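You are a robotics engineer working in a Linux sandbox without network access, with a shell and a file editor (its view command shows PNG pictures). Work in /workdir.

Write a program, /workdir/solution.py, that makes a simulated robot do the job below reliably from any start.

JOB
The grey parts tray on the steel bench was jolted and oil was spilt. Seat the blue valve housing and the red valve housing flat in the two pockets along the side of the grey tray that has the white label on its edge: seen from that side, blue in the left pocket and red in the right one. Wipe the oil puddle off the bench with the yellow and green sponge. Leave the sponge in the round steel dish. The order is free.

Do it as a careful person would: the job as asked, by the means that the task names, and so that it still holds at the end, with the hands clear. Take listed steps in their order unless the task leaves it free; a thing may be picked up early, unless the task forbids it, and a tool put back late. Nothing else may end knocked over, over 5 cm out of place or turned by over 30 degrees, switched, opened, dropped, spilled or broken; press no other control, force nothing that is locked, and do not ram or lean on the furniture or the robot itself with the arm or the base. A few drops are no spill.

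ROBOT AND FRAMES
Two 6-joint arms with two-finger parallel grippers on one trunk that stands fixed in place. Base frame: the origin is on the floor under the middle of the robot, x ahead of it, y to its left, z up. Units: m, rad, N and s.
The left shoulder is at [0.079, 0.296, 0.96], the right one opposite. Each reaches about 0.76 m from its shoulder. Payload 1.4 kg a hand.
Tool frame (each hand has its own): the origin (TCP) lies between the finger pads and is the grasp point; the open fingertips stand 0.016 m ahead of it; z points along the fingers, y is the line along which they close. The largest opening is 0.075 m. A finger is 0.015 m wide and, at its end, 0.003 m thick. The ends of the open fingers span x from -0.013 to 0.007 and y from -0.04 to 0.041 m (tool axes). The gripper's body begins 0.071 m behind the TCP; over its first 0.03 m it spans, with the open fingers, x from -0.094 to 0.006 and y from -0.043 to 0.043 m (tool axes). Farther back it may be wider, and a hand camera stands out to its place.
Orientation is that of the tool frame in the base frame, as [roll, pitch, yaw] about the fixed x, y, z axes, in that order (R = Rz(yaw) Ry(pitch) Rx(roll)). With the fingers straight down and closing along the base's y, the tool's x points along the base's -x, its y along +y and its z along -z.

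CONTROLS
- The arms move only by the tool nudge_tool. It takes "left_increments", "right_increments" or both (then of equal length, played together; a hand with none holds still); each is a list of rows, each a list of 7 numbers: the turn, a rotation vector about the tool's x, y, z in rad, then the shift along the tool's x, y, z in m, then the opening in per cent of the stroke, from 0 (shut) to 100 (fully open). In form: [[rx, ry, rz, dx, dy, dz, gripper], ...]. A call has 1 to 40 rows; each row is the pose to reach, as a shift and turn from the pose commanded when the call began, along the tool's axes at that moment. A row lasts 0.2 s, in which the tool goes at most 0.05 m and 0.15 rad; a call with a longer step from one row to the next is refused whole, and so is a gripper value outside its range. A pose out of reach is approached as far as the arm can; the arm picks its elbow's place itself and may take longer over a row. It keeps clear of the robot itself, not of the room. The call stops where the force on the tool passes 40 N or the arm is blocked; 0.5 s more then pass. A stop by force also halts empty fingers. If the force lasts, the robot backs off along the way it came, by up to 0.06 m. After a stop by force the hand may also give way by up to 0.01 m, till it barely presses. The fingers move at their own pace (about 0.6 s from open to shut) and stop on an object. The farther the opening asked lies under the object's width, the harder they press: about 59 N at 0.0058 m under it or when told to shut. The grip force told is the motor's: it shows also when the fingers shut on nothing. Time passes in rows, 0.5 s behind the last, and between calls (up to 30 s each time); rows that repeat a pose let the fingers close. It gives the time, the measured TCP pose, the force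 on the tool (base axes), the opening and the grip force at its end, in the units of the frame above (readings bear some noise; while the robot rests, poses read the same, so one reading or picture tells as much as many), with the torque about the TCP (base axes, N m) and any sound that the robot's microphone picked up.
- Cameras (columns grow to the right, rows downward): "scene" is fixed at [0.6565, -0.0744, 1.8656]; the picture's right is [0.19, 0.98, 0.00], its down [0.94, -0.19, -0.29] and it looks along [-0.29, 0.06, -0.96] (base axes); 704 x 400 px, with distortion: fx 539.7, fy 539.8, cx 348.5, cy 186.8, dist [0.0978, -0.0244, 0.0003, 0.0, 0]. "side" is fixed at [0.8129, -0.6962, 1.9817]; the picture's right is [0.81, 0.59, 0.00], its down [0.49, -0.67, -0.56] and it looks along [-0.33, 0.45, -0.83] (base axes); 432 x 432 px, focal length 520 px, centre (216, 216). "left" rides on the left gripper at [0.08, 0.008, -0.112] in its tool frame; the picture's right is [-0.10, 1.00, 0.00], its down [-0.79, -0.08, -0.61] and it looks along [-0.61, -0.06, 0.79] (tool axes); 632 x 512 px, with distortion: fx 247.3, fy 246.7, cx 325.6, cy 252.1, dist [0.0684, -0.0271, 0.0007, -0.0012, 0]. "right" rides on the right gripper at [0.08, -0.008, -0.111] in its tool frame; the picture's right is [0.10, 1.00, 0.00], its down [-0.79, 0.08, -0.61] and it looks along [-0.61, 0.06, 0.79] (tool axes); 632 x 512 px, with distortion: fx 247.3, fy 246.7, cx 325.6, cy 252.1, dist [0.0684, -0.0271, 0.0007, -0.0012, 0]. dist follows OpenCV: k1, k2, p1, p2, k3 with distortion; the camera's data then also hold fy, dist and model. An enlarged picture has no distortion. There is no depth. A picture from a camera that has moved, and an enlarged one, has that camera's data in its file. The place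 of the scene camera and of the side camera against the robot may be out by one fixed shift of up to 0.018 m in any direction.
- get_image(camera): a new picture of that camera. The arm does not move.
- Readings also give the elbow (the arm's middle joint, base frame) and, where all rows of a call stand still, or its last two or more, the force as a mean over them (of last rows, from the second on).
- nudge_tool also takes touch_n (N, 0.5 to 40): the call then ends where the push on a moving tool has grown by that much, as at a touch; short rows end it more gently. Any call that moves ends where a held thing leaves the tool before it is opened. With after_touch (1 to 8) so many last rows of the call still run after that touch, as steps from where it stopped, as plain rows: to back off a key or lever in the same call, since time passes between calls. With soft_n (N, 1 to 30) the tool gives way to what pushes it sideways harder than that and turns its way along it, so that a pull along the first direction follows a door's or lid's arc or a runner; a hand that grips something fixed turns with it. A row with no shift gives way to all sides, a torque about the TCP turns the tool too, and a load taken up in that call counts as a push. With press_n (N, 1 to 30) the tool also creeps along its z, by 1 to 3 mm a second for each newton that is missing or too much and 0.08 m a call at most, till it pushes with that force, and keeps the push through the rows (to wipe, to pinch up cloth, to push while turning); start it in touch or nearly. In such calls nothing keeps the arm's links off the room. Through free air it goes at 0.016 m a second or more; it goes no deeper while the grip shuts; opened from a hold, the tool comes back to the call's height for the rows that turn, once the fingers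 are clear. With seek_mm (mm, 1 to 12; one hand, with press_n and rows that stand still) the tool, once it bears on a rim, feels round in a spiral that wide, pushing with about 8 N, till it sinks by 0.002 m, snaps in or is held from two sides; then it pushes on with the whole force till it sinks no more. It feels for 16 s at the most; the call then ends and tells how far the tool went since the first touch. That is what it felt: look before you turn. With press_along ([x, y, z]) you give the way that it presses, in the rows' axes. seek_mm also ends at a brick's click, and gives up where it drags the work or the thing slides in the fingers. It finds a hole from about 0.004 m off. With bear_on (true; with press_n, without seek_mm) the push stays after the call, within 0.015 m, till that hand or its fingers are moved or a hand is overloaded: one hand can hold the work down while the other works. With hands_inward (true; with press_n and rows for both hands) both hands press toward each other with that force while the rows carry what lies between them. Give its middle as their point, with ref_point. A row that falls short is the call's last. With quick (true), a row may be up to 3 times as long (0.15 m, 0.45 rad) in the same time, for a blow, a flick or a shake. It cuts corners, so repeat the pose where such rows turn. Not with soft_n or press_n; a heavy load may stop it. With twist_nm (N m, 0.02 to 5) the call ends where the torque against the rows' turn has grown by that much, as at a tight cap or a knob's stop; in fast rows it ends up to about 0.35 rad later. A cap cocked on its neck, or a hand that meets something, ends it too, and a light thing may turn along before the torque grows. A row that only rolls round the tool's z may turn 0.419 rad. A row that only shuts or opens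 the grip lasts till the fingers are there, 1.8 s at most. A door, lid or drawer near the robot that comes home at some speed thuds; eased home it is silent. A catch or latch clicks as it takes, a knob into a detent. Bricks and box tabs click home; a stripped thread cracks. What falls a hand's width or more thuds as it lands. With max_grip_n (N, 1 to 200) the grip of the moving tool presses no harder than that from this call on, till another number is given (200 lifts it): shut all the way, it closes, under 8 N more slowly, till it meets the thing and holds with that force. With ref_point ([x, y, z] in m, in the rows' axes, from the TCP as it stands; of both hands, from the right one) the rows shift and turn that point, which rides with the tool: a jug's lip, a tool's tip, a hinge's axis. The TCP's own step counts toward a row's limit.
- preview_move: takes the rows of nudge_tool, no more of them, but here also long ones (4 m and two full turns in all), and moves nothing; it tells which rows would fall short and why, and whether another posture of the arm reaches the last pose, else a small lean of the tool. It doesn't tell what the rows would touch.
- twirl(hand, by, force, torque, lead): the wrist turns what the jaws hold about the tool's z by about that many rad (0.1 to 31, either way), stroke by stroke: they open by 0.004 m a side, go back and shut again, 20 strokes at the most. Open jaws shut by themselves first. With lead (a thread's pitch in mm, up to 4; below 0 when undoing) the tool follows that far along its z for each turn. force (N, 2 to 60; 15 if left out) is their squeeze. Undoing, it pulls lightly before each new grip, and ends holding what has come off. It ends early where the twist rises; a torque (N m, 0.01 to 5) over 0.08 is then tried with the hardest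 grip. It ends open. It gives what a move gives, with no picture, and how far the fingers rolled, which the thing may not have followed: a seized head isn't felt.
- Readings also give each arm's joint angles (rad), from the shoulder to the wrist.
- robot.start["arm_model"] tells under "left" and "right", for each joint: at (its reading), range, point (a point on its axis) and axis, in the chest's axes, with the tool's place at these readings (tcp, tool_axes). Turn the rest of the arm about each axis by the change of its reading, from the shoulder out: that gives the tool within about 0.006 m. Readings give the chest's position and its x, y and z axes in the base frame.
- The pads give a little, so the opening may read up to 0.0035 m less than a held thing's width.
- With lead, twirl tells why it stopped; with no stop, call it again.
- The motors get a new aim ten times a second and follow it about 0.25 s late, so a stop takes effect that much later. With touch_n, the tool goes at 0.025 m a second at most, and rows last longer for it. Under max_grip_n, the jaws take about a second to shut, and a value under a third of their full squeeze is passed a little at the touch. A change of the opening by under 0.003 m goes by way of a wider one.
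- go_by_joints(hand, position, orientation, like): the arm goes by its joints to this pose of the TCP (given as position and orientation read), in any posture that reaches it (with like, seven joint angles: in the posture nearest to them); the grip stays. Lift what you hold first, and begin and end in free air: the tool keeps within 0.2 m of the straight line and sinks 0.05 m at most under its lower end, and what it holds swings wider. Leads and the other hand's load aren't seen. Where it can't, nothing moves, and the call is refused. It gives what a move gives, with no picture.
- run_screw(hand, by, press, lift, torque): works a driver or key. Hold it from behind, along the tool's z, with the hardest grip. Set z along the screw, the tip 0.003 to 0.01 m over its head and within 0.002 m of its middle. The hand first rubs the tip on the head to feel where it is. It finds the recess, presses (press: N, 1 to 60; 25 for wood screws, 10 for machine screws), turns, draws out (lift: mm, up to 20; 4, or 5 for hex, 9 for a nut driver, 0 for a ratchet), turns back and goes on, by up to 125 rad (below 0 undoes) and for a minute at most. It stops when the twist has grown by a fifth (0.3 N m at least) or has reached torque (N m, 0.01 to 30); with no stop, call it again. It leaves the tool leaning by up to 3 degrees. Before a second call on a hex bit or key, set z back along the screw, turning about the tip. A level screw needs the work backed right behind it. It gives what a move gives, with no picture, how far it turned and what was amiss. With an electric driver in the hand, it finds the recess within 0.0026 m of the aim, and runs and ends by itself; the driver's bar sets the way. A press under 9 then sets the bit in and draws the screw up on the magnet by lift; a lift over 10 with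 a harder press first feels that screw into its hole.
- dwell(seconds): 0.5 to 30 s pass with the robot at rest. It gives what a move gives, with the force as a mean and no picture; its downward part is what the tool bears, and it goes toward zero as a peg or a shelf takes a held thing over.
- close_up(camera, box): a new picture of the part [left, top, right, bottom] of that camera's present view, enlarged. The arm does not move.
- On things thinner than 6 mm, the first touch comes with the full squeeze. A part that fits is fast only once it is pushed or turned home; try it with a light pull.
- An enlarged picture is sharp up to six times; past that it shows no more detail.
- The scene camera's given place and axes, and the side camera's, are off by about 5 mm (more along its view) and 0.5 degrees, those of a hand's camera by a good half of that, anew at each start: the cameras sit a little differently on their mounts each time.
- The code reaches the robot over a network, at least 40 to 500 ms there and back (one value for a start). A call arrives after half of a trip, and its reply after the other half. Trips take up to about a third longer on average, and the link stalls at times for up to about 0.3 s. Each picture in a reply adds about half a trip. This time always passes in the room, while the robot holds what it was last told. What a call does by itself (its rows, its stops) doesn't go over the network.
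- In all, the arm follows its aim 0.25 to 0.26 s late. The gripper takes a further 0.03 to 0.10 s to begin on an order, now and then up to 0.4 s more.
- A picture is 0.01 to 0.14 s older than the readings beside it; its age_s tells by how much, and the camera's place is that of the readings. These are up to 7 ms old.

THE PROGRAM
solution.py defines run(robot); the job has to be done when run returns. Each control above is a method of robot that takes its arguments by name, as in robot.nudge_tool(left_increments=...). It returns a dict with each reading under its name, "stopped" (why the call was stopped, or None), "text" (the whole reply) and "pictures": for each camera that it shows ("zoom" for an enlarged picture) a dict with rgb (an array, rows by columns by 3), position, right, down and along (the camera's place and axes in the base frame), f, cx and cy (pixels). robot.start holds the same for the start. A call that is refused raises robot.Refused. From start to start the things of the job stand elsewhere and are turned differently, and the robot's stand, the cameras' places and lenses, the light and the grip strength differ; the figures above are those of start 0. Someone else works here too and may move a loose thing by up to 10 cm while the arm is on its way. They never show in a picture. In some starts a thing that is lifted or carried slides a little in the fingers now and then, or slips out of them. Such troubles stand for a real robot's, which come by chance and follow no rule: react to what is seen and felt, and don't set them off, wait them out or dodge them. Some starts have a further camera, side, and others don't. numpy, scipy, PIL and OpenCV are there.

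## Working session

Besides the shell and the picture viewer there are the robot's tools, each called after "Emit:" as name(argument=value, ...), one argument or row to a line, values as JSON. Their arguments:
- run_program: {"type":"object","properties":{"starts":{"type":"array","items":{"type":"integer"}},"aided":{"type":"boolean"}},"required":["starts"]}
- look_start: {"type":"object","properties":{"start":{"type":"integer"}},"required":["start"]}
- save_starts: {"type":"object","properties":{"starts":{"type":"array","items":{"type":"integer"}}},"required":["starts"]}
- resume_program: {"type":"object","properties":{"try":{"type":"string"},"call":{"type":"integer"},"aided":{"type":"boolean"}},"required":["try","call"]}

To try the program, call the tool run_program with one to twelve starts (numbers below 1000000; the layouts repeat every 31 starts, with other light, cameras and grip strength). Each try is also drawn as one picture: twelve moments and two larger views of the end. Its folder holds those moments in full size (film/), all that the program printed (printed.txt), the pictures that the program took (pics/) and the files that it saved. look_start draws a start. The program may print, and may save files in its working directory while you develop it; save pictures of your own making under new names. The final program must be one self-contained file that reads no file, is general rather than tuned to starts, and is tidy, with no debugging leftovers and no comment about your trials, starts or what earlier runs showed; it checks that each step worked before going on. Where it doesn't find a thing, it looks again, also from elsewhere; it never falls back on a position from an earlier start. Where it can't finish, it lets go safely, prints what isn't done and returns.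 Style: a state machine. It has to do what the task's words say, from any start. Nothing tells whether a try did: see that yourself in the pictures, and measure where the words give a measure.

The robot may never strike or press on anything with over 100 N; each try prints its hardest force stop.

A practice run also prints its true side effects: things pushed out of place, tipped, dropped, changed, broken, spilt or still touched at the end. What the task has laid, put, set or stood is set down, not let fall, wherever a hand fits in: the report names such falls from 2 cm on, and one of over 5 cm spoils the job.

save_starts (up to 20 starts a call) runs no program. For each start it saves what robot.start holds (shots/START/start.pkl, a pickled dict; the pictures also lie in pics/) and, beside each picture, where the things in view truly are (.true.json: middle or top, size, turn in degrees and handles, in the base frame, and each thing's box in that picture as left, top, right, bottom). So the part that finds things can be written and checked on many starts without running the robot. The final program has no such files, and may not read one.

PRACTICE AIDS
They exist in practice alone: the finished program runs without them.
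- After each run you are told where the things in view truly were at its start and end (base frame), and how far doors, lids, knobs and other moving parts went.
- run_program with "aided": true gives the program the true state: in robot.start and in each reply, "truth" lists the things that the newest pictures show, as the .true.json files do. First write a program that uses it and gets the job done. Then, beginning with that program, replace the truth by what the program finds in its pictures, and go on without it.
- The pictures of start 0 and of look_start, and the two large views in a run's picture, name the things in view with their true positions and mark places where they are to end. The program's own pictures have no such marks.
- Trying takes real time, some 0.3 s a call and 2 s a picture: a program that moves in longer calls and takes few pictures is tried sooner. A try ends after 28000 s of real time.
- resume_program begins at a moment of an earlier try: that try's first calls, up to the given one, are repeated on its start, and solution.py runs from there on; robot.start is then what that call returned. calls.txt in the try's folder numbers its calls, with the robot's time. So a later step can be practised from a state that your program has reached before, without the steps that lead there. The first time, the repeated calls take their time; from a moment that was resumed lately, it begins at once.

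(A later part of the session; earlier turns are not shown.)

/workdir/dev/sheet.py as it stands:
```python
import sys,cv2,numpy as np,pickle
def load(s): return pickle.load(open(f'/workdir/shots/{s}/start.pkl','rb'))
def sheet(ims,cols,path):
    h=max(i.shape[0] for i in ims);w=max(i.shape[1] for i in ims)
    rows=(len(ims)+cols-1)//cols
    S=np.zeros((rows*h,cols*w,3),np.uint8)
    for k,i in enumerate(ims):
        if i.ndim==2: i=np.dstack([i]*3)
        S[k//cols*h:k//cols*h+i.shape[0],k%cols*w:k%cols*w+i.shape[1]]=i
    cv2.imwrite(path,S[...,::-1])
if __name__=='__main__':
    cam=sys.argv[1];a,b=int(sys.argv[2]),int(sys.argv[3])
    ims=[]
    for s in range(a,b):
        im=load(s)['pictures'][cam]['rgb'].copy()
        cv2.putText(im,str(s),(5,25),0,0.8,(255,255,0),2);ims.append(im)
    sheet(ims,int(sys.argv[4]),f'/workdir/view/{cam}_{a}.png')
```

View /workdir/view/scene_0.png

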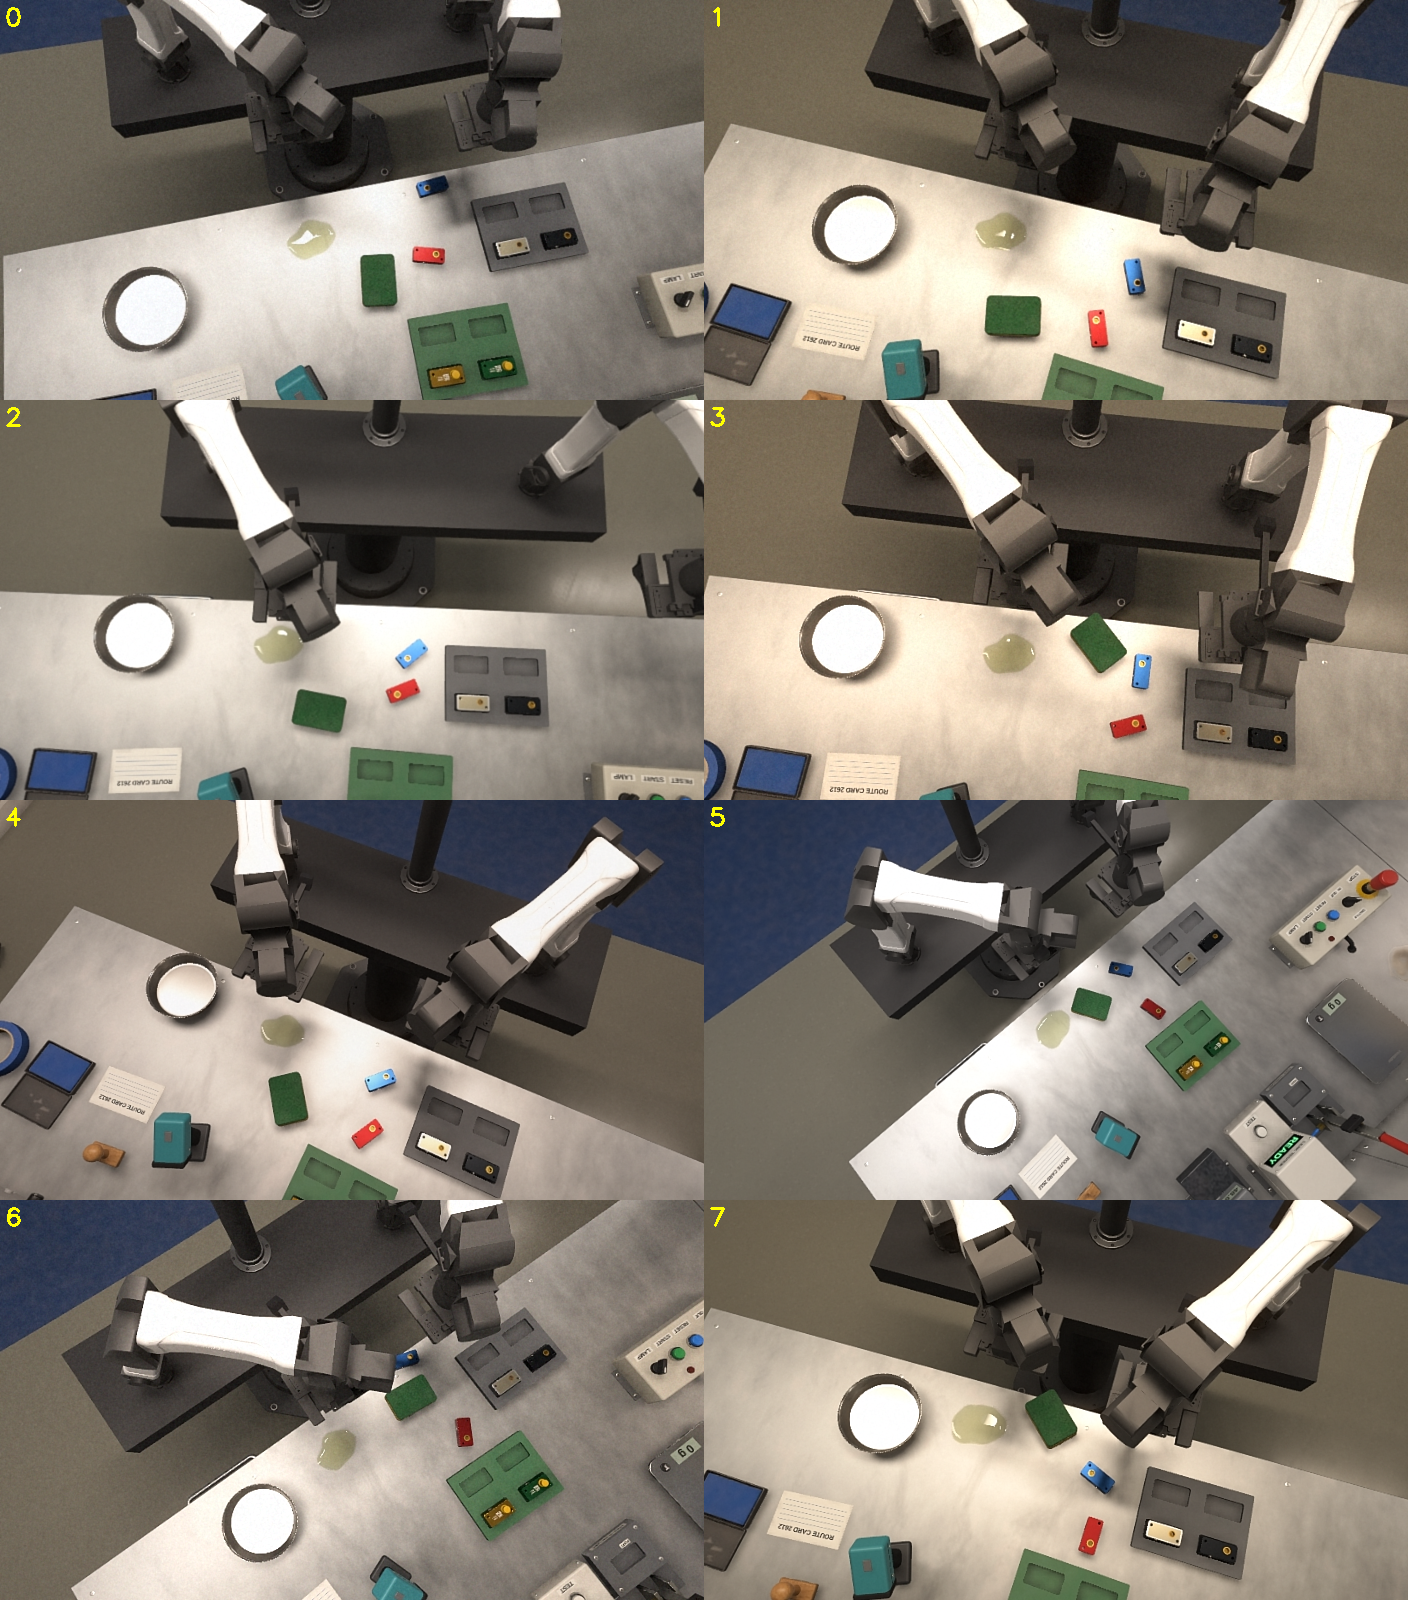

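```bash
cd /workdir; python3 dev/sheet.py scene 16 24 2; python3 dev/sheet.py scene 24 32 2; cat > dev/truth.py <<'E'
import json,glob,pickle
def truth(s):
    T={}
    for f in sorted(glob.glob(f'/workdir/shots/{s}/pics/*.true.json')):
        for t in json.load(open(f))['things']:
            p=t.get('centre',t.get('top'))
            T[(t['name'],tuple(p))]=t
    return list(T.values())
if __name__=='__main__':
  for s in range(40):
    d=pickle.load(open(f'/workdir/shots/{s}/start.pkl','rb'))
    print('==',s,list(d['pictures']),d['left_position'],d['right_position'],d['left_orientation'],d['chest position'],d['pictures']['scene']['position'])
    o=[]
    for t in truth(s):
        p=t.get('centre',t.get('top'))
        if t['name']=='valve housing' and p[2]>0.815 and t['tilt']==0: continue
        o.append(f"{t['name'][:11]} {p} {t.get('yaw','')} {t.get('tilt') or ''}")
    print('   ',' | '.join(o))
E
python3 dev/truth.py
```

```text
== 0 ['scene', 'right', 'left', 'side'] [0.3201, 0.2299, 0.9991] [0.2596, -0.0856, 0.9996] [-3.14, -0.002, -3.141] [0.0, 0.0, 0.9601] [ 0.6565 -0.0744  1.8656]
    valve housi [0.395, 0.166, 0.811] 96.0  | grey tray f [0.474, 0.377, 0.808] -90.0  | valve housi [0.529, 0.125, 0.811] -106.0  | grey tray s [0.474, 0.283, 0.808] -90.0  | sponge [0.557, 0.019, 0.816]   | screw dish [0.523, -0.407, 0.814] -76.0  | part tray [0.51, 0.33, 0.808] -90.0  | part tray [0.712, 0.15, 0.808] -92.0 
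== 1 ['scene', 'right', 'left', 'side'] [0.3211, 0.2254, 0.9987] [0.2665, -0.0522, 0.9998] [3.138, -0.016, 3.14] [0.0001, -0.0002, 0.96] [0.6525 0.0834 1.8155]
    valve housi [0.425, 0.165, 0.811] -159.0  | grey tray f [0.424, 0.377, 0.808] -90.0  | valve housi [0.529, 0.121, 0.811] 19.0  | grey tray s [0.424, 0.283, 0.808] -90.0  | sponge [0.545, -0.026, 0.816]   | screw dish [0.459, -0.344, 0.814] 24.0  | part tray [0.46, 0.33, 0.808] -90.0  | steel parts [0.459, -0.344, 0.821] 24.0  | part tray [0.662, 0.15, 0.808] -92.0  | dust plug [0.698, 0.209, 0.835] -92.0  | dust plug [0.695, 0.115, 0.835] -92.0  | code reader [0.674, -0.149, 0.883] -160.0 
== 2 ['scene', 'right', 'left', 'side'] [0.2701, 0.45, 0.997] [0.3019, -0.1392, 0.9993] [3.129, -0.003, -3.14] [-0.0002, 0.0, 0.9602] [ 0.5316 -0.0361  1.9091]
    valve housi [0.408, 0.069, 0.811] 131.0  | grey tray f [0.424, 0.277, 0.808] -90.0  | valve housi [0.48, 0.053, 0.811] 114.0  | grey tray s [0.424, 0.183, 0.808] -90.0  | sponge [0.523, -0.104, 0.816]   | screw dish [0.392, -0.461, 0.814] -65.0  | part tray [0.46, 0.23, 0.808] -90.0  | steel parts [0.392, -0.461, 0.821] -65.0  | cell lamp s [0.645, 0.432, 0.867]   | code reader [0.674, -0.249, 0.883] -160.0  | start butto [0.645, 0.482, 0.862]   | reset butto [0.645, 0.528, 0.862]   | shuttle swi [0.645, 0.582, 0.867]   | part tray [0.662, 0.05, 0.808] -92.0 
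== 3 ['scene', 'right', 'left', 'side'] [0.3067, 0.2473, 0.9989] [0.2671, -0.0612, 1.0225] [-3.131, 0.004, 3.142] [0.0003, -0.0001, 0.96] [0.5118 0.0126 1.8572]
    valve housi [0.405, 0.153, 0.811] -2.0  | grey tray f [0.424, 0.377, 0.808] -90.0  | valve housi [0.504, 0.136, 0.811] -69.0  | grey tray s [0.424, 0.283, 0.808] -90.0  | sponge [0.363, 0.069, 0.816]   | screw dish [0.405, -0.389, 0.814] 100.0  | part tray [0.46, 0.33, 0.808] -90.0  | steel parts [0.405, -0.389, 0.821] 100.0  | part tray [0.662, 0.15, 0.808] -92.0  | dust plug [0.698, 0.209, 0.835] -92.0  | code reader [0.674, -0.149, 0.883] -160.0  | dust plug [0.695, 0.115, 0.835] -92.0 
== 4 ['scene', 'right', 'left', 'side'] [0.2878, 0.1697, 0.9987] [0.3074, -0.1382, 1.0029] [3.131, -0.002, 3.138] [0.0, 0.0002, 0.9601] [0.6037 0.0947 1.7997]
    valve housi [0.418, 0.092, 0.811] -47.0  | grey tray f [0.424, 0.327, 0.808] -90.0  | valve housi [0.525, 0.107, 0.811] -32.0  | grey tray s [0.424, 0.233, 0.808] -90.0  | sponge [0.526, -0.065, 0.816]   | screw dish [0.399, -0.374, 0.814] 126.0  | part tray [0.46, 0.28, 0.808] -90.0  | steel parts [0.399, -0.374, 0.821] 126.0  | code reader [0.674, -0.199, 0.883] -160.0  | part tray [0.662, 0.1, 0.808] -92.0  | dust plug [0.698, 0.159, 0.835] -92.0  | route card [0.64, -0.37, 0.801] -87.0 
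== 5 ['scene', 'right', 'left', 'side'] [0.29, 0.1599, 0.9994] [0.2609, -0.082, 0.9992] [-3.14, -0.012, 3.136] [0.0001, 0.0001, 0.9601] [ 0.5241 -0.2051  1.8529]
    valve housi [0.447, 0.097, 0.811] 36.0  | grey tray f [0.474, 0.327, 0.808] -90.0  | valve housi [0.58, 0.088, 0.811] -167.0  | grey tray s [0.474, 0.233, 0.808] -90.0  | sponge [0.466, -0.027, 0.816]   | screw dish [0.516, -0.407, 0.814] 167.0  | part tray [0.51, 0.28, 0.808] -90.0 
== 6 ['scene', 'right', 'left', 'side'] [0.2734, 0.191, 1.0299] [0.2693, -0.0377, 0.9998] [-3.135, -0.002, 3.142] [-0.0001, -0.0, 0.9601] [ 0.4478 -0.1088  1.8165]
    valve housi [0.33, 0.14, 0.811] -107.0  | grey tray f [0.424, 0.377, 0.808] -90.0  | valve housi [0.529, 0.149, 0.811] 149.0  | grey tray s [0.424, 0.283, 0.808] -90.0  | sponge [0.404, 0.1, 0.816]   | screw dish [0.43, -0.299, 0.814] 87.0  | part tray [0.46, 0.33, 0.808] -90.0  | steel parts [0.43, -0.299, 0.821] 87.0  | code reader [0.674, -0.149, 0.883] -160.0  | part tray [0.662, 0.15, 0.808] -92.0 
== 7 ['scene', 'right', 'left', 'side'] [0.303, 0.1378, 0.9998] [0.2598, -0.0853, 0.999] [-3.133, 0.002, 3.136] [0.0, 0.0, 0.96] [0.5817 0.0618 1.7921]
    valve housi [0.434, 0.1, 0.811] 66.0  | grey tray f [0.424, 0.327, 0.808] -90.0  | valve housi [0.535, 0.114, 0.811] 177.0  | grey tray s [0.424, 0.233, 0.808] -90.0  | sponge [0.353, -0.011, 0.816]   | screw dish [0.432, -0.313, 0.814] 71.0  | part tray [0.46, 0.28, 0.808] -90.0  | steel parts [0.432, -0.313, 0.821] 71.0  | part tray [0.662, 0.1, 0.808] -92.0  | dust plug [0.698, 0.159, 0.835] -92.0  | dust plug [0.695, 0.065, 0.835] -92.0  | code reader [0.674, -0.199, 0.883] -160.0 
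== 8 ['scene', 'right', 'left', 'side'] [0.3081, 0.2447, 0.9993] [0.2661, -0.0573, 0.9998] [-3.133, 0.002, 3.138] [-0.0002, 0.0, 0.96] [0.6083 0.1528 1.8057]
    valve housi [0.397, 0.137, 0.811] -7.0  | grey tray f [0.474, 0.377, 0.808] -90.0  | valve housi [0.592, 0.144, 0.811] 0.0  | grey tray s [0.474, 0.283, 0.808] -90.0  | sponge [0.435, 0.053, 0.816]   | screw dish [0.468, -0.318, 0.814] 172.0  | part tray [0.51, 0.33, 0.808] -90.0  | steel parts [0.468, -0.318, 0.821] 172.0 
== 9 ['scene', 'right', 'left', 'side'] [0.2339, 0.4932, 0.9986] [0.2639, -0.0671, 0.9994] [3.128, 0.0, -3.141] [0.0001, 0.0001, 0.9602] [ 0.4215 -0.1101  1.8908]
    valve housi [0.389, 0.164, 0.811] -161.0  | grey tray f [0.474, 0.377, 0.808] -90.0  | valve housi [0.536, 0.165, 0.811] 52.0  | grey tray s [0.474, 0.283, 0.808] -90.0  | sponge [0.569, 0.021, 0.816]   | screw dish [0.473, -0.367, 0.814] -8.0  | part tray [0.51, 0.33, 0.808] -90.0  | steel parts [0.473, -0.367, 0.821] -8.0 
== 10 ['scene', 'right', 'left', 'side'] [0.3032, 0.1363, 0.9999] [0.3072, -0.1387, 1.0031] [-3.133, 0.0, 3.138] [-0.0002, 0.0, 0.9599] [ 0.4226 -0.022   2.2036]
    valve housi [0.36, 0.062, 0.811] -15.0  | grey tray f [0.424, 0.277, 0.808] -90.0  | valve housi [0.509, 0.08, 0.811] 1.0  | grey tray s [0.424, 0.183, 0.808] -90.0  | sponge [0.38, -0.012, 0.816]   | screw dish [0.482, -0.359, 0.814] 58.0  | part tray [0.46, 0.23, 0.808] -90.0  | steel parts [0.482, -0.359, 0.821] 58.0  | code reader [0.674, -0.249, 0.883] -160.0  | part tray [0.662, 0.05, 0.808] -92.0  | dust plug [0.698, 0.109, 0.835] -92.0  | dust plug [0.695, 0.015, 0.835] -92.0 
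== 11 ['scene', 'right', 'left', 'side'] [0.2944, 0.1535, 0.9995] [0.2575, -0.0923, 0.999] [-3.129, -0.004, 3.14] [-0.0001, -0.0, 0.96] [ 0.6734 -0.2353  1.8148]
    valve housi [0.425, 0.069, 0.811] 59.0  | grey tray f [0.424, 0.327, 0.808] -90.0  | valve housi [0.519, 0.091, 0.811] 41.0  | grey tray s [0.424, 0.233, 0.808] -90.0  | sponge [0.502, -0.046, 0.816]   | screw dish [0.469, -0.423, 0.814] -34.0  | part tray [0.46, 0.28, 0.808] -90.0  | part tray [0.662, 0.1, 0.808] -92.0  | steel parts [0.469, -0.423, 0.821] -34.0  | dust plug [0.698, 0.159, 0.835] -92.0  | code reader [0.674, -0.199, 0.883] -160.0  | dust plug [0.695, 0.065, 0.835] -92.0 
== 12 ['scene', 'right', 'left', 'side'] [0.2897, 0.1673, 0.999] [0.2621, -0.0768, 0.9992] [3.137, 0.003, 3.14] [-0.0001, 0.0, 0.96] [ 0.5789 -0.1806  1.8069]
    valve housi [0.449, 0.1, 0.811] -9.0  | grey tray f [0.474, 0.327, 0.808] -90.0  | valve housi [0.536, 0.1, 0.811] -12.0  | grey tray s [0.474, 0.233, 0.808] -90.0  | sponge [0.618, -0.081, 0.816]   | screw dish [0.491, -0.351, 0.814] 166.0  | part tray [0.51, 0.28, 0.808] -90.0  | steel parts [0.491, -0.351, 0.821] 166.0 
== 13 ['scene', 'right', 'left', 'side'] [0.3042, 0.2516, 1.0333] [0.2645, -0.0629, 0.9996] [-3.14, 0.003, 3.141] [-0.0002, 0.0001, 0.96] [ 0.44   -0.2445  1.8004]
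    valve housi [0.405, 0.167, 0.811] -30.0  | grey tray f [0.474, 0.377, 0.808] -90.0  | valve housi [0.568, 0.157, 0.811] -30.0  | grey tray s [0.474, 0.283, 0.808] -90.0  | sponge [0.472, 0.049, 0.816]   | screw dish [0.432, -0.304, 0.814] 112.0  | part tray [0.51, 0.33, 0.808] -90.0  | steel parts [0.432, -0.304, 0.821] 112.0 
== 14 ['scene', 'right', 'left', 'side'] [0.2849, 0.1716, 0.9993] [0.263, -0.0695, 0.9999] [-3.131, 0.002, 3.138] [0.0001, 0.0001, 0.9601] [ 0.6774 -0.0986  1.7713]
    valve housi [0.391, 0.143, 0.811] 138.0  | grey tray f [0.474, 0.377, 0.808] -90.0  | valve housi [0.534, 0.146, 0.811] 25.0  | grey tray s [0.474, 0.283, 0.808] -90.0  | sponge [0.591, -0.068, 0.816]   | screw dish [0.445, -0.288, 0.814] 63.0  | part tray [0.51, 0.33, 0.808] -90.0  | steel parts [0.445, -0.288, 0.821] 63.0 
== 15 ['scene', 'right', 'left', 'side'] [0.3038, 0.1374, 0.9995] [0.2941, -0.1534, 0.9998] [-3.136, 0.002, 3.136] [0.0, 0.0001, 0.9601] [ 0.5629 -0.2011  1.776 ]
    valve housi [0.356, 0.062, 0.811] 138.0  | grey tray f [0.424, 0.277, 0.808] -90.0  | valve housi [0.545, 0.029, 0.811] 57.0  | grey tray s [0.424, 0.183, 0.808] -90.0  | sponge [0.381, -0.05, 0.816]   | screw dish [0.413, -0.361, 0.814] -12.0  | part tray [0.46, 0.23, 0.808] -90.0  | steel parts [0.413, -0.361, 0.821] -12.0  | code reader [0.674, -0.249, 0.883] -160.0  | part tray [0.662, 0.05, 0.808] -92.0  | dust plug [0.698, 0.109, 0.835] -92.0  | dust plug [0.695, 0.015, 0.835] -92.0 
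== 16 ['scene', 'right', 'left', 'side'] [0.2517, 0.475, 0.9982] [0.2552, -0.0949, 1.0287] [3.131, -0.004, -3.14] [-0.0001, 0.0002, 0.9599] [ 0.3188 -0.1358  1.8796]
    valve housi [0.414, 0.125, 0.811] 160.0  | grey tray f [0.424, 0.327, 0.808] -90.0  | valve housi [0.487, 0.107, 0.811] 93.0  | grey tray s [0.424, 0.233, 0.808] -90.0  | sponge [0.557, -0.07, 0.816]   | screw dish [0.422, -0.387, 0.814] -12.0  | part tray [0.46, 0.28, 0.808] -90.0  | steel parts [0.422, -0.387, 0.821] -12.0  | cell lamp s [0.645, 0.482, 0.867]   | start butto [0.645, 0.532, 0.862]   | reset butto [0.645, 0.578, 0.862]   | shuttle swi [0.645, 0.632, 0.867]  
== 17 ['scene', 'right', 'left', 'side'] [0.2869, 0.1718, 1.0324] [0.258, -0.0858, 0.9991] [3.138, 0.005, 3.138] [-0.0001, 0.0, 0.96] [0.4161 0.0328 1.8586]
    valve housi [0.423, 0.114, 0.811] -89.0  | grey tray f [0.424, 0.327, 0.808] -90.0  | valve housi [0.53, 0.093, 0.811] -113.0  | grey tray s [0.424, 0.233, 0.808] -90.0  | sponge [0.434, -0.011, 0.816]   | screw dish [0.461, -0.376, 0.814] 52.0  | part tray [0.46, 0.28, 0.808] -90.0  | steel parts [0.461, -0.376, 0.821] 52.0  | part tray [0.662, 0.1, 0.808] -92.0 
== 18 ['scene', 'right', 'left', 'side'] [0.3145, 0.2442, 1.019] [0.2689, -0.0379, 0.9997] [-3.13, 0.009, -3.142] [0.0001, 0.0001, 0.96] [0.5274 0.2407 1.8318]
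    valve housi [0.388, 0.166, 0.811] -161.0  | grey tray f [0.474, 0.377, 0.808] -90.0  | valve housi [0.564, 0.159, 0.811] -148.0  | grey tray s [0.474, 0.283, 0.808] -90.0  | sponge [0.48, 0.066, 0.816]   | screw dish [0.494, -0.341, 0.814] -62.0  | part tray [0.51, 0.33, 0.808] -90.0  | steel parts [0.494, -0.341, 0.821] -62.0 
== 19 ['scene', 'right', 'left', 'side'] [0.2861, 0.1751, 0.9982] [0.2625, -0.079, 1.0] [3.129, 0.004, 3.14] [-0.0001, -0.0001, 0.9599] [0.5372 0.0193 1.8063]
    valve housi [0.475, 0.08, 0.811] -49.0  | grey tray f [0.524, 0.327, 0.808] -90.0  | valve housi [0.59, 0.094, 0.811] -38.0  | grey tray s [0.524, 0.233, 0.808] -90.0  | sponge [0.469, -0.012, 0.816]   | screw dish [0.487, -0.319, 0.814] 89.0  | part tray [0.56, 0.28, 0.808] -90.0  | steel parts [0.487, -0.319, 0.821] 89.0 
== 20 ['scene', 'right', 'left', 'side'] [0.3035, 0.1353, 1.0001] [0.2941, -0.1576, 0.9996] [-3.131, 0.0, 3.138] [0.0001, -0.0002, 0.9601] [ 0.4487 -0.1159  2.1745]
    valve housi [0.341, 0.027, 0.811] 142.0  | grey tray f [0.424, 0.277, 0.808] -90.0  | valve housi [0.519, 0.068, 0.811] 3.0  | grey tray s [0.424, 0.183, 0.808] -90.0  | sponge [0.499, -0.061, 0.816]   | screw dish [0.392, -0.374, 0.814] -47.0  | part tray [0.46, 0.23, 0.808] -90.0  | steel parts [0.392, -0.374, 0.821] -47.0  | code reader [0.674, -0.249, 0.883] -160.0  | part tray [0.662, 0.05, 0.808] -92.0  | dust plug [0.698, 0.109, 0.835] -92.0  | dust plug [0.695, 0.015, 0.835] -92.0 
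== 21 ['scene', 'right', 'left', 'side'] [0.3023, 0.1402, 0.9995] [0.2922, -0.1593, 1.0292] [-3.138, 0.0, 3.138] [-0.0001, 0.0001, 0.9599] [ 0.58   -0.3022  1.8171]
    valve housi [0.431, 0.079, 0.811] -104.0  | grey tray f [0.424, 0.277, 0.808] -90.0  | valve housi [0.515, 0.043, 0.811] 129.0  | grey tray s [0.424, 0.183, 0.808] -90.0  | sponge [0.572, -0.137, 0.816]   | screw dish [0.438, -0.438, 0.814] -129.0  | part tray [0.46, 0.23, 0.808] -90.0  | steel parts [0.438, -0.438, 0.821] -129.0  | code reader [0.674, -0.249, 0.883] -160.0  | part tray [0.662, 0.05, 0.808] -92.0  | dust plug [0.698, 0.109, 0.835] -92.0  | dust plug [0.695, 0.015, 0.835] -92.0 
== 22 ['scene', 'right', 'left', 'side'] [0.2785, 0.1842, 1.0336] [0.265, -0.0694, 0.9997] [-3.141, 0.003, 3.138] [-0.0001, 0.0001, 0.96] [ 0.4457 -0.2274  1.8667]
    valve housi [0.401, 0.16, 0.811] 121.0  | grey tray f [0.424, 0.377, 0.808] -90.0  | valve housi [0.522, 0.158, 0.811] -105.0  | grey tray s [0.424, 0.283, 0.808] -90.0  | sponge [0.53, -0.027, 0.816]   | screw dish [0.472, -0.389, 0.814] -52.0  | part tray [0.46, 0.33, 0.808] -90.0  | steel parts [0.472, -0.389, 0.821] -52.0  | code reader [0.674, -0.149, 0.883] -160.0  | part tray [0.662, 0.15, 0.808] -92.0 
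== 23 ['scene', 'right', 'left', 'side'] [0.316, 0.2391, 0.9994] [0.2692, -0.0397, 1.0] [3.137, 0.009, 3.14] [-0.0001, -0.0, 0.9601] [0.628  0.2705 1.7727]
    valve housi [0.469, 0.169, 0.811] -159.0  | grey tray f [0.474, 0.377, 0.808] -90.0  | valve housi [0.549, 0.143, 0.811] 120.0  | grey tray s [0.474, 0.283, 0.808] -90.0  | sponge [0.435, 0.044, 0.816]   | screw dish [0.459, -0.303, 0.814] -126.0  | part tray [0.51, 0.33, 0.808] -90.0  | steel parts [0.459, -0.303, 0.821] -126.0  | part tray [0.712, 0.15, 0.808] -92.0 
== 24 ['scene', 'right', 'left', 'side'] [0.2837, 0.1765, 1.0225] [0.2616, -0.0809, 0.9995] [3.138, 0.005, 3.14] [-0.0001, 0.0001, 0.96] [ 0.4733 -0.2037  1.8544]
    valve housi [0.334, 0.143, 0.811] -85.0  | grey tray f [0.424, 0.377, 0.808] -90.0  | valve housi [0.515, 0.142, 0.811] -157.0  | grey tray s [0.424, 0.283, 0.808] -90.0  | sponge [0.488, 0.03, 0.816]   | screw dish [0.418, -0.386, 0.814] 158.0  | part tray [0.46, 0.33, 0.808] -90.0  | steel parts [0.418, -0.386, 0.821] 158.0  | code reader [0.674, -0.149, 0.883] -160.0  | part tray [0.662, 0.15, 0.808] -92.0 
== 25 ['scene', 'right', 'left', 'side'] [0.3048, 0.1361, 0.9991] [0.3088, -0.1289, 0.9995] [3.131, -0.002, 3.138] [-0.0, -0.0001, 0.96] [ 0.5807 -0.1645  2.1626]
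    valve housi [0.352, 0.095, 0.811] -15.0  | grey tray f [0.424, 0.327, 0.808] -90.0  | valve housi [0.528, 0.093, 0.811] -66.0  | grey tray s [0.424, 0.233, 0.808] -90.0  | sponge [0.519, -0.023, 0.816]   | screw dish [0.408, -0.361, 0.814] -158.0  | part tray [0.46, 0.28, 0.808] -90.0  | steel parts [0.408, -0.361, 0.821] -158.0  | code reader [0.674, -0.199, 0.883] -160.0  | part tray [0.662, 0.1, 0.808] -92.0  | dust plug [0.698, 0.159, 0.835] -92.0  | dust plug [0.695, 0.065, 0.835] -92.0 
== 26 ['scene', 'right', 'left', 'side'] [0.3141, 0.2399, 0.9992] [0.2691, -0.051, 0.9995] [3.134, 0.002, 3.141] [0.0, 0.0, 0.96] [0.4478 0.0961 1.8554]
    valve housi [0.395, 0.135, 0.811] 54.0  | grey tray f [0.474, 0.377, 0.808] -90.0  | valve housi [0.562, 0.176, 0.811] 119.0  | grey tray s [0.474, 0.283, 0.808] -90.0  | sponge [0.527, 0.029, 0.816]   | screw dish [0.475, -0.319, 0.814] -147.0  | part tray [0.51, 0.33, 0.808] -90.0  | steel parts [0.475, -0.319, 0.821] -147.0 
== 27 ['scene', 'right', 'left', 'side'] [0.3056, 0.1378, 0.9998] [0.2642, -0.0708, 0.999] [3.141, 0.007, 3.141] [0.0001, 0.0, 0.9599] [ 0.635 -0.006  2.142]
    valve housi [0.392, 0.104, 0.811] 56.0  | grey tray f [0.424, 0.327, 0.808] -90.0  | valve housi [0.502, 0.087, 0.811] -67.0  | grey tray s [0.424, 0.233, 0.808] -90.0  | sponge [0.402, -0.02, 0.816]   | screw dish [0.436, -0.301, 0.814] 65.0  | part tray [0.46, 0.28, 0.808] -90.0  | steel parts [0.436, -0.301, 0.821] 65.0  | part tray [0.662, 0.1, 0.808] -92.0  | dust plug [0.698, 0.159, 0.835] -92.0  | dust plug [0.695, 0.065, 0.835] -92.0  | code reader [0.674, -0.199, 0.883] -160.0 
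== 28 ['scene', 'right', 'left', 'side'] [0.2994, 0.1425, 0.9995] [0.2599, -0.084, 0.9994] [-3.138, -0.009, 3.136] [0.0, -0.0, 0.9602] [ 0.5688 -0.063   1.8105]
    valve housi [0.441, 0.11, 0.811] -175.0  | grey tray f [0.424, 0.327, 0.808] -90.0  | valve housi [0.5, 0.11, 0.811] -90.0  | grey tray s [0.424, 0.233, 0.808] -90.0  | sponge [0.518, -0.034, 0.816]   | screw dish [0.399, -0.363, 0.814] 89.0  | part tray [0.46, 0.28, 0.808] -90.0  | steel parts [0.399, -0.363, 0.821] 89.0  | part tray [0.662, 0.1, 0.808] -92.0  | dust plug [0.698, 0.159, 0.835] -92.0  | dust plug [0.695, 0.065, 0.835] -92.0  | code reader [0.674, -0.199, 0.883] -160.0 
== 29 ['scene', 'right', 'left', 'side'] [0.3037, 0.1347, 0.9996] [0.2978, -0.1498, 0.9995] [-3.133, -0.004, 3.138] [0.0001, -0.0001, 0.9601] [ 0.5118 -0.1482  1.867 ]
    valve housi [0.389, 0.076, 0.811] -80.0  | grey tray f [0.424, 0.277, 0.808] -90.0  | valve housi [0.541, 0.043, 0.811] -114.0  | grey tray s [0.424, 0.183, 0.808] -90.0  | sponge [0.414, -0.031, 0.816]   | screw dish [0.451, -0.487, 0.814] 100.0  | part tray [0.46, 0.23, 0.808] -90.0  | code reader [0.674, -0.249, 0.883] -160.0  | steel parts [0.451, -0.487, 0.821] 100.0  | part tray [0.662, 0.05, 0.808] -92.0  | dust plug [0.698, 0.109, 0.835] -92.0  | dust plug [0.695, 0.015, 0.835] -92.0 
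== 30 ['scene', 'right', 'left', 'side'] [0.3045, 0.1401, 0.9996] [0.2624, -0.0771, 0.9999] [3.141, 0.009, -3.141] [-0.0001, 0.0001, 0.9601] [0.7033 0.0033 1.7679]
    valve housi [0.464, 0.084, 0.811] -178.0  | grey tray f [0.524, 0.327, 0.808] -90.0  | valve housi [0.62, 0.105, 0.811] 71.0  | grey tray s [0.524, 0.233, 0.808] -90.0  | sponge [0.653, -0.073, 0.816]   | screw dish [0.485, -0.291, 0.814] -166.0  | part tray [0.56, 0.28, 0.808] -90.0  | steel parts [0.485, -0.291, 0.821] -166.0 
== 31 ['scene', 'right', 'left', 'side'] [0.3261, 0.2212, 0.9996] [0.2665, -0.0624, 0.9994] [-3.137, -0.002, 3.14] [0.0, -0.0002, 0.96] [ 0.5282 -0.3438  1.8412]
    valve housi [0.395, 0.166, 0.811] 96.0  | grey tray f [0.474, 0.377, 0.808] -90.0  | valve housi [0.529, 0.125, 0.811] -106.0  | grey tray s [0.474, 0.283, 0.808] -90.0  | sponge [0.557, 0.019, 0.816]   | screw dish [0.523, -0.407, 0.814] -76.0  | part tray [0.51, 0.33, 0.808] -90.0  | part tray [0.712, 0.15, 0.808] -92.0 
== 32 ['scene', 'right', 'left', 'side'] [0.2358, 0.4911, 0.996] [0.2624, -0.0772, 0.9997] [3.129, -0.002, -3.136] [-0.0001, -0.0001, 0.9598] [ 0.4841 -0.0632  1.8898]
    valve housi [0.425, 0.165, 0.811] -159.0  | grey tray f [0.424, 0.377, 0.808] -90.0  | valve housi [0.529, 0.121, 0.811] 19.0  | grey tray s [0.424, 0.283, 0.808] -90.0  | sponge [0.545, -0.026, 0.816]   | screw dish [0.459, -0.344, 0.814] 24.0  | part tray [0.46, 0.33, 0.808] -90.0  | steel parts [0.459, -0.344, 0.821] 24.0  | code reader [0.674, -0.149, 0.883] -160.0  | cell lamp s [0.645, 0.532, 0.867]   | start butto [0.645, 0.582, 0.862]  
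== 33 ['scene', 'right', 'left', 'side'] [0.3, 0.1424, 0.9996] [0.2969, -0.1502, 0.9991] [-3.135, -0.005, 3.138] [0.0, -0.0001, 0.96] [ 0.669  -0.2752  1.7839]
    valve housi [0.408, 0.069, 0.811] 131.0  | grey tray f [0.424, 0.277, 0.808] -90.0  | valve housi [0.48, 0.053, 0.811] 114.0  | grey tray s [0.424, 0.183, 0.808] -90.0  | sponge [0.523, -0.104, 0.816]   | screw dish [0.392, -0.461, 0.814] -65.0  | part tray [0.46, 0.23, 0.808] -90.0  | steel parts [0.392, -0.461, 0.821] -65.0  | code reader [0.674, -0.249, 0.883] -160.0  | part tray [0.662, 0.05, 0.808] -92.0  | dust plug [0.698, 0.109, 0.835] -92.0  | dust plug [0.695, 0.015, 0.835] -92.0 
== 34 ['scene', 'right', 'left', 'side'] [0.2296, 0.4958, 0.9995] [0.2678, -0.0506, 1.0] [3.131, -0.003, 3.141] [0.0001, -0.0, 0.96] [ 0.4341 -0.1218  2.2495]
    valve housi [0.405, 0.153, 0.811] -2.0  | grey tray f [0.424, 0.377, 0.808] -90.0  | valve housi [0.504, 0.136, 0.811] -69.0  | grey tray s [0.424, 0.283, 0.808] -90.0  | sponge [0.363, 0.069, 0.816]   | screw dish [0.405, -0.389, 0.814] 100.0  | part tray [0.46, 0.33, 0.808] -90.0  | steel parts [0.405, -0.389, 0.821] 100.0  | code reader [0.674, -0.149, 0.883] -160.0  | cell lamp s [0.645, 0.532, 0.867]   | start butto [0.645, 0.582, 0.862]  
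== 35 ['scene', 'right', 'left', 'side'] [0.2533, 0.4739, 0.9983] [0.3057, -0.1344, 0.9998] [3.129, 0.0, -3.136] [-0.0001, -0.0001, 0.96] [ 0.459  -0.1007  1.8868]
    valve housi [0.418, 0.092, 0.811] -47.0  | grey tray f [0.424, 0.327, 0.808] -90.0  | valve housi [0.525, 0.107, 0.811] -32.0  | grey tray s [0.424, 0.233, 0.808] -90.0  | sponge [0.526, -0.065, 0.816]   | screw dish [0.399, -0.374, 0.814] 126.0  | steel parts [0.399, -0.374, 0.821] 126.0  | part tray [0.46, 0.28, 0.808] -90.0  | code reader [0.674, -0.199, 0.883] -160.0  | cell lamp s [0.645, 0.482, 0.867]   | start butto [0.645, 0.532, 0.862]   | reset butto [0.645, 0.578, 0.862]  
== 36 ['scene', 'right', 'left', 'side'] [0.2513, 0.4704, 1.0286] [0.2595, -0.0868, 0.999] [3.131, -0.007, -3.135] [0.0001, -0.0, 0.96] [ 0.3164 -0.0202  1.9223]
    valve housi [0.447, 0.097, 0.811] 36.0  | grey tray f [0.474, 0.327, 0.808] -90.0  | valve housi [0.58, 0.088, 0.811] -167.0  | grey tray s [0.474, 0.233, 0.808] -90.0  | sponge [0.466, -0.027, 0.816]   | screw dish [0.516, -0.407, 0.814] 167.0  | part tray [0.51, 0.28, 0.808] -90.0 
== 37 ['scene', 'right', 'left', 'side'] [0.2753, 0.1899, 1.0217] [0.2694, -0.0363, 0.9997] [3.138, 0.003, 3.14] [-0.0, 0.0, 0.96] [0.4552 0.0221 2.1787]
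    valve housi [0.33, 0.14, 0.811] -107.0  | grey tray f [0.424, 0.377, 0.808] -90.0  | valve housi [0.529, 0.149, 0.811] 149.0  | grey tray s [0.424, 0.283, 0.808] -90.0  | sponge [0.404, 0.1, 0.816]   | screw dish [0.43, -0.299, 0.814] 87.0  | part tray [0.46, 0.33, 0.808] -90.0  | steel parts [0.43, -0.299, 0.821] 87.0  | code reader [0.674, -0.149, 0.883] -160.0  | part tray [0.662, 0.15, 0.808] -92.0 
== 38 ['scene', 'right', 'left', 'side'] [0.293, 0.1617, 0.9994] [0.2651, -0.0618, 0.9996] [3.138, 0.005, 3.138] [0.0001, 0.0002, 0.96] [0.5192 0.0437 1.8096]
    valve housi [0.434, 0.1, 0.811] 66.0  | grey tray f [0.424, 0.327, 0.808] -90.0  | valve housi [0.535, 0.114, 0.811] 177.0  | grey tray s [0.424, 0.233, 0.808] -90.0  | sponge [0.353, -0.011, 0.816]   | screw dish [0.432, -0.313, 0.814] 71.0  | part tray [0.46, 0.28, 0.808] -90.0  | steel parts [0.432, -0.313, 0.821] 71.0  | part tray [0.662, 0.1, 0.808] -92.0  | dust plug [0.698, 0.159, 0.835] -92.0  | code reader [0.674, -0.199, 0.883] -160.0  | dust plug [0.695, 0.065, 0.835] -92.0 
== 39 ['scene', 'right', 'left', 'side'] [0.2823, 0.1793, 0.9992] [0.2644, -0.07, 0.9995] [3.138, 0.007, 3.138] [-0.0001, 0.0001, 0.9599] [0.5913 0.1084 1.8159]
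    valve housi [0.397, 0.137, 0.811] -7.0  | grey tray f [0.474, 0.377, 0.808] -90.0  | valve housi [0.592, 0.144, 0.811] 0.0  | grey tray s [0.474, 0.283, 0.808] -90.0  | sponge [0.435, 0.053, 0.816]   | screw dish [0.468, -0.318, 0.814] 172.0  | part tray [0.51, 0.33, 0.808] -90.0  | steel parts [0.468, -0.318, 0.821] 172.0 
```

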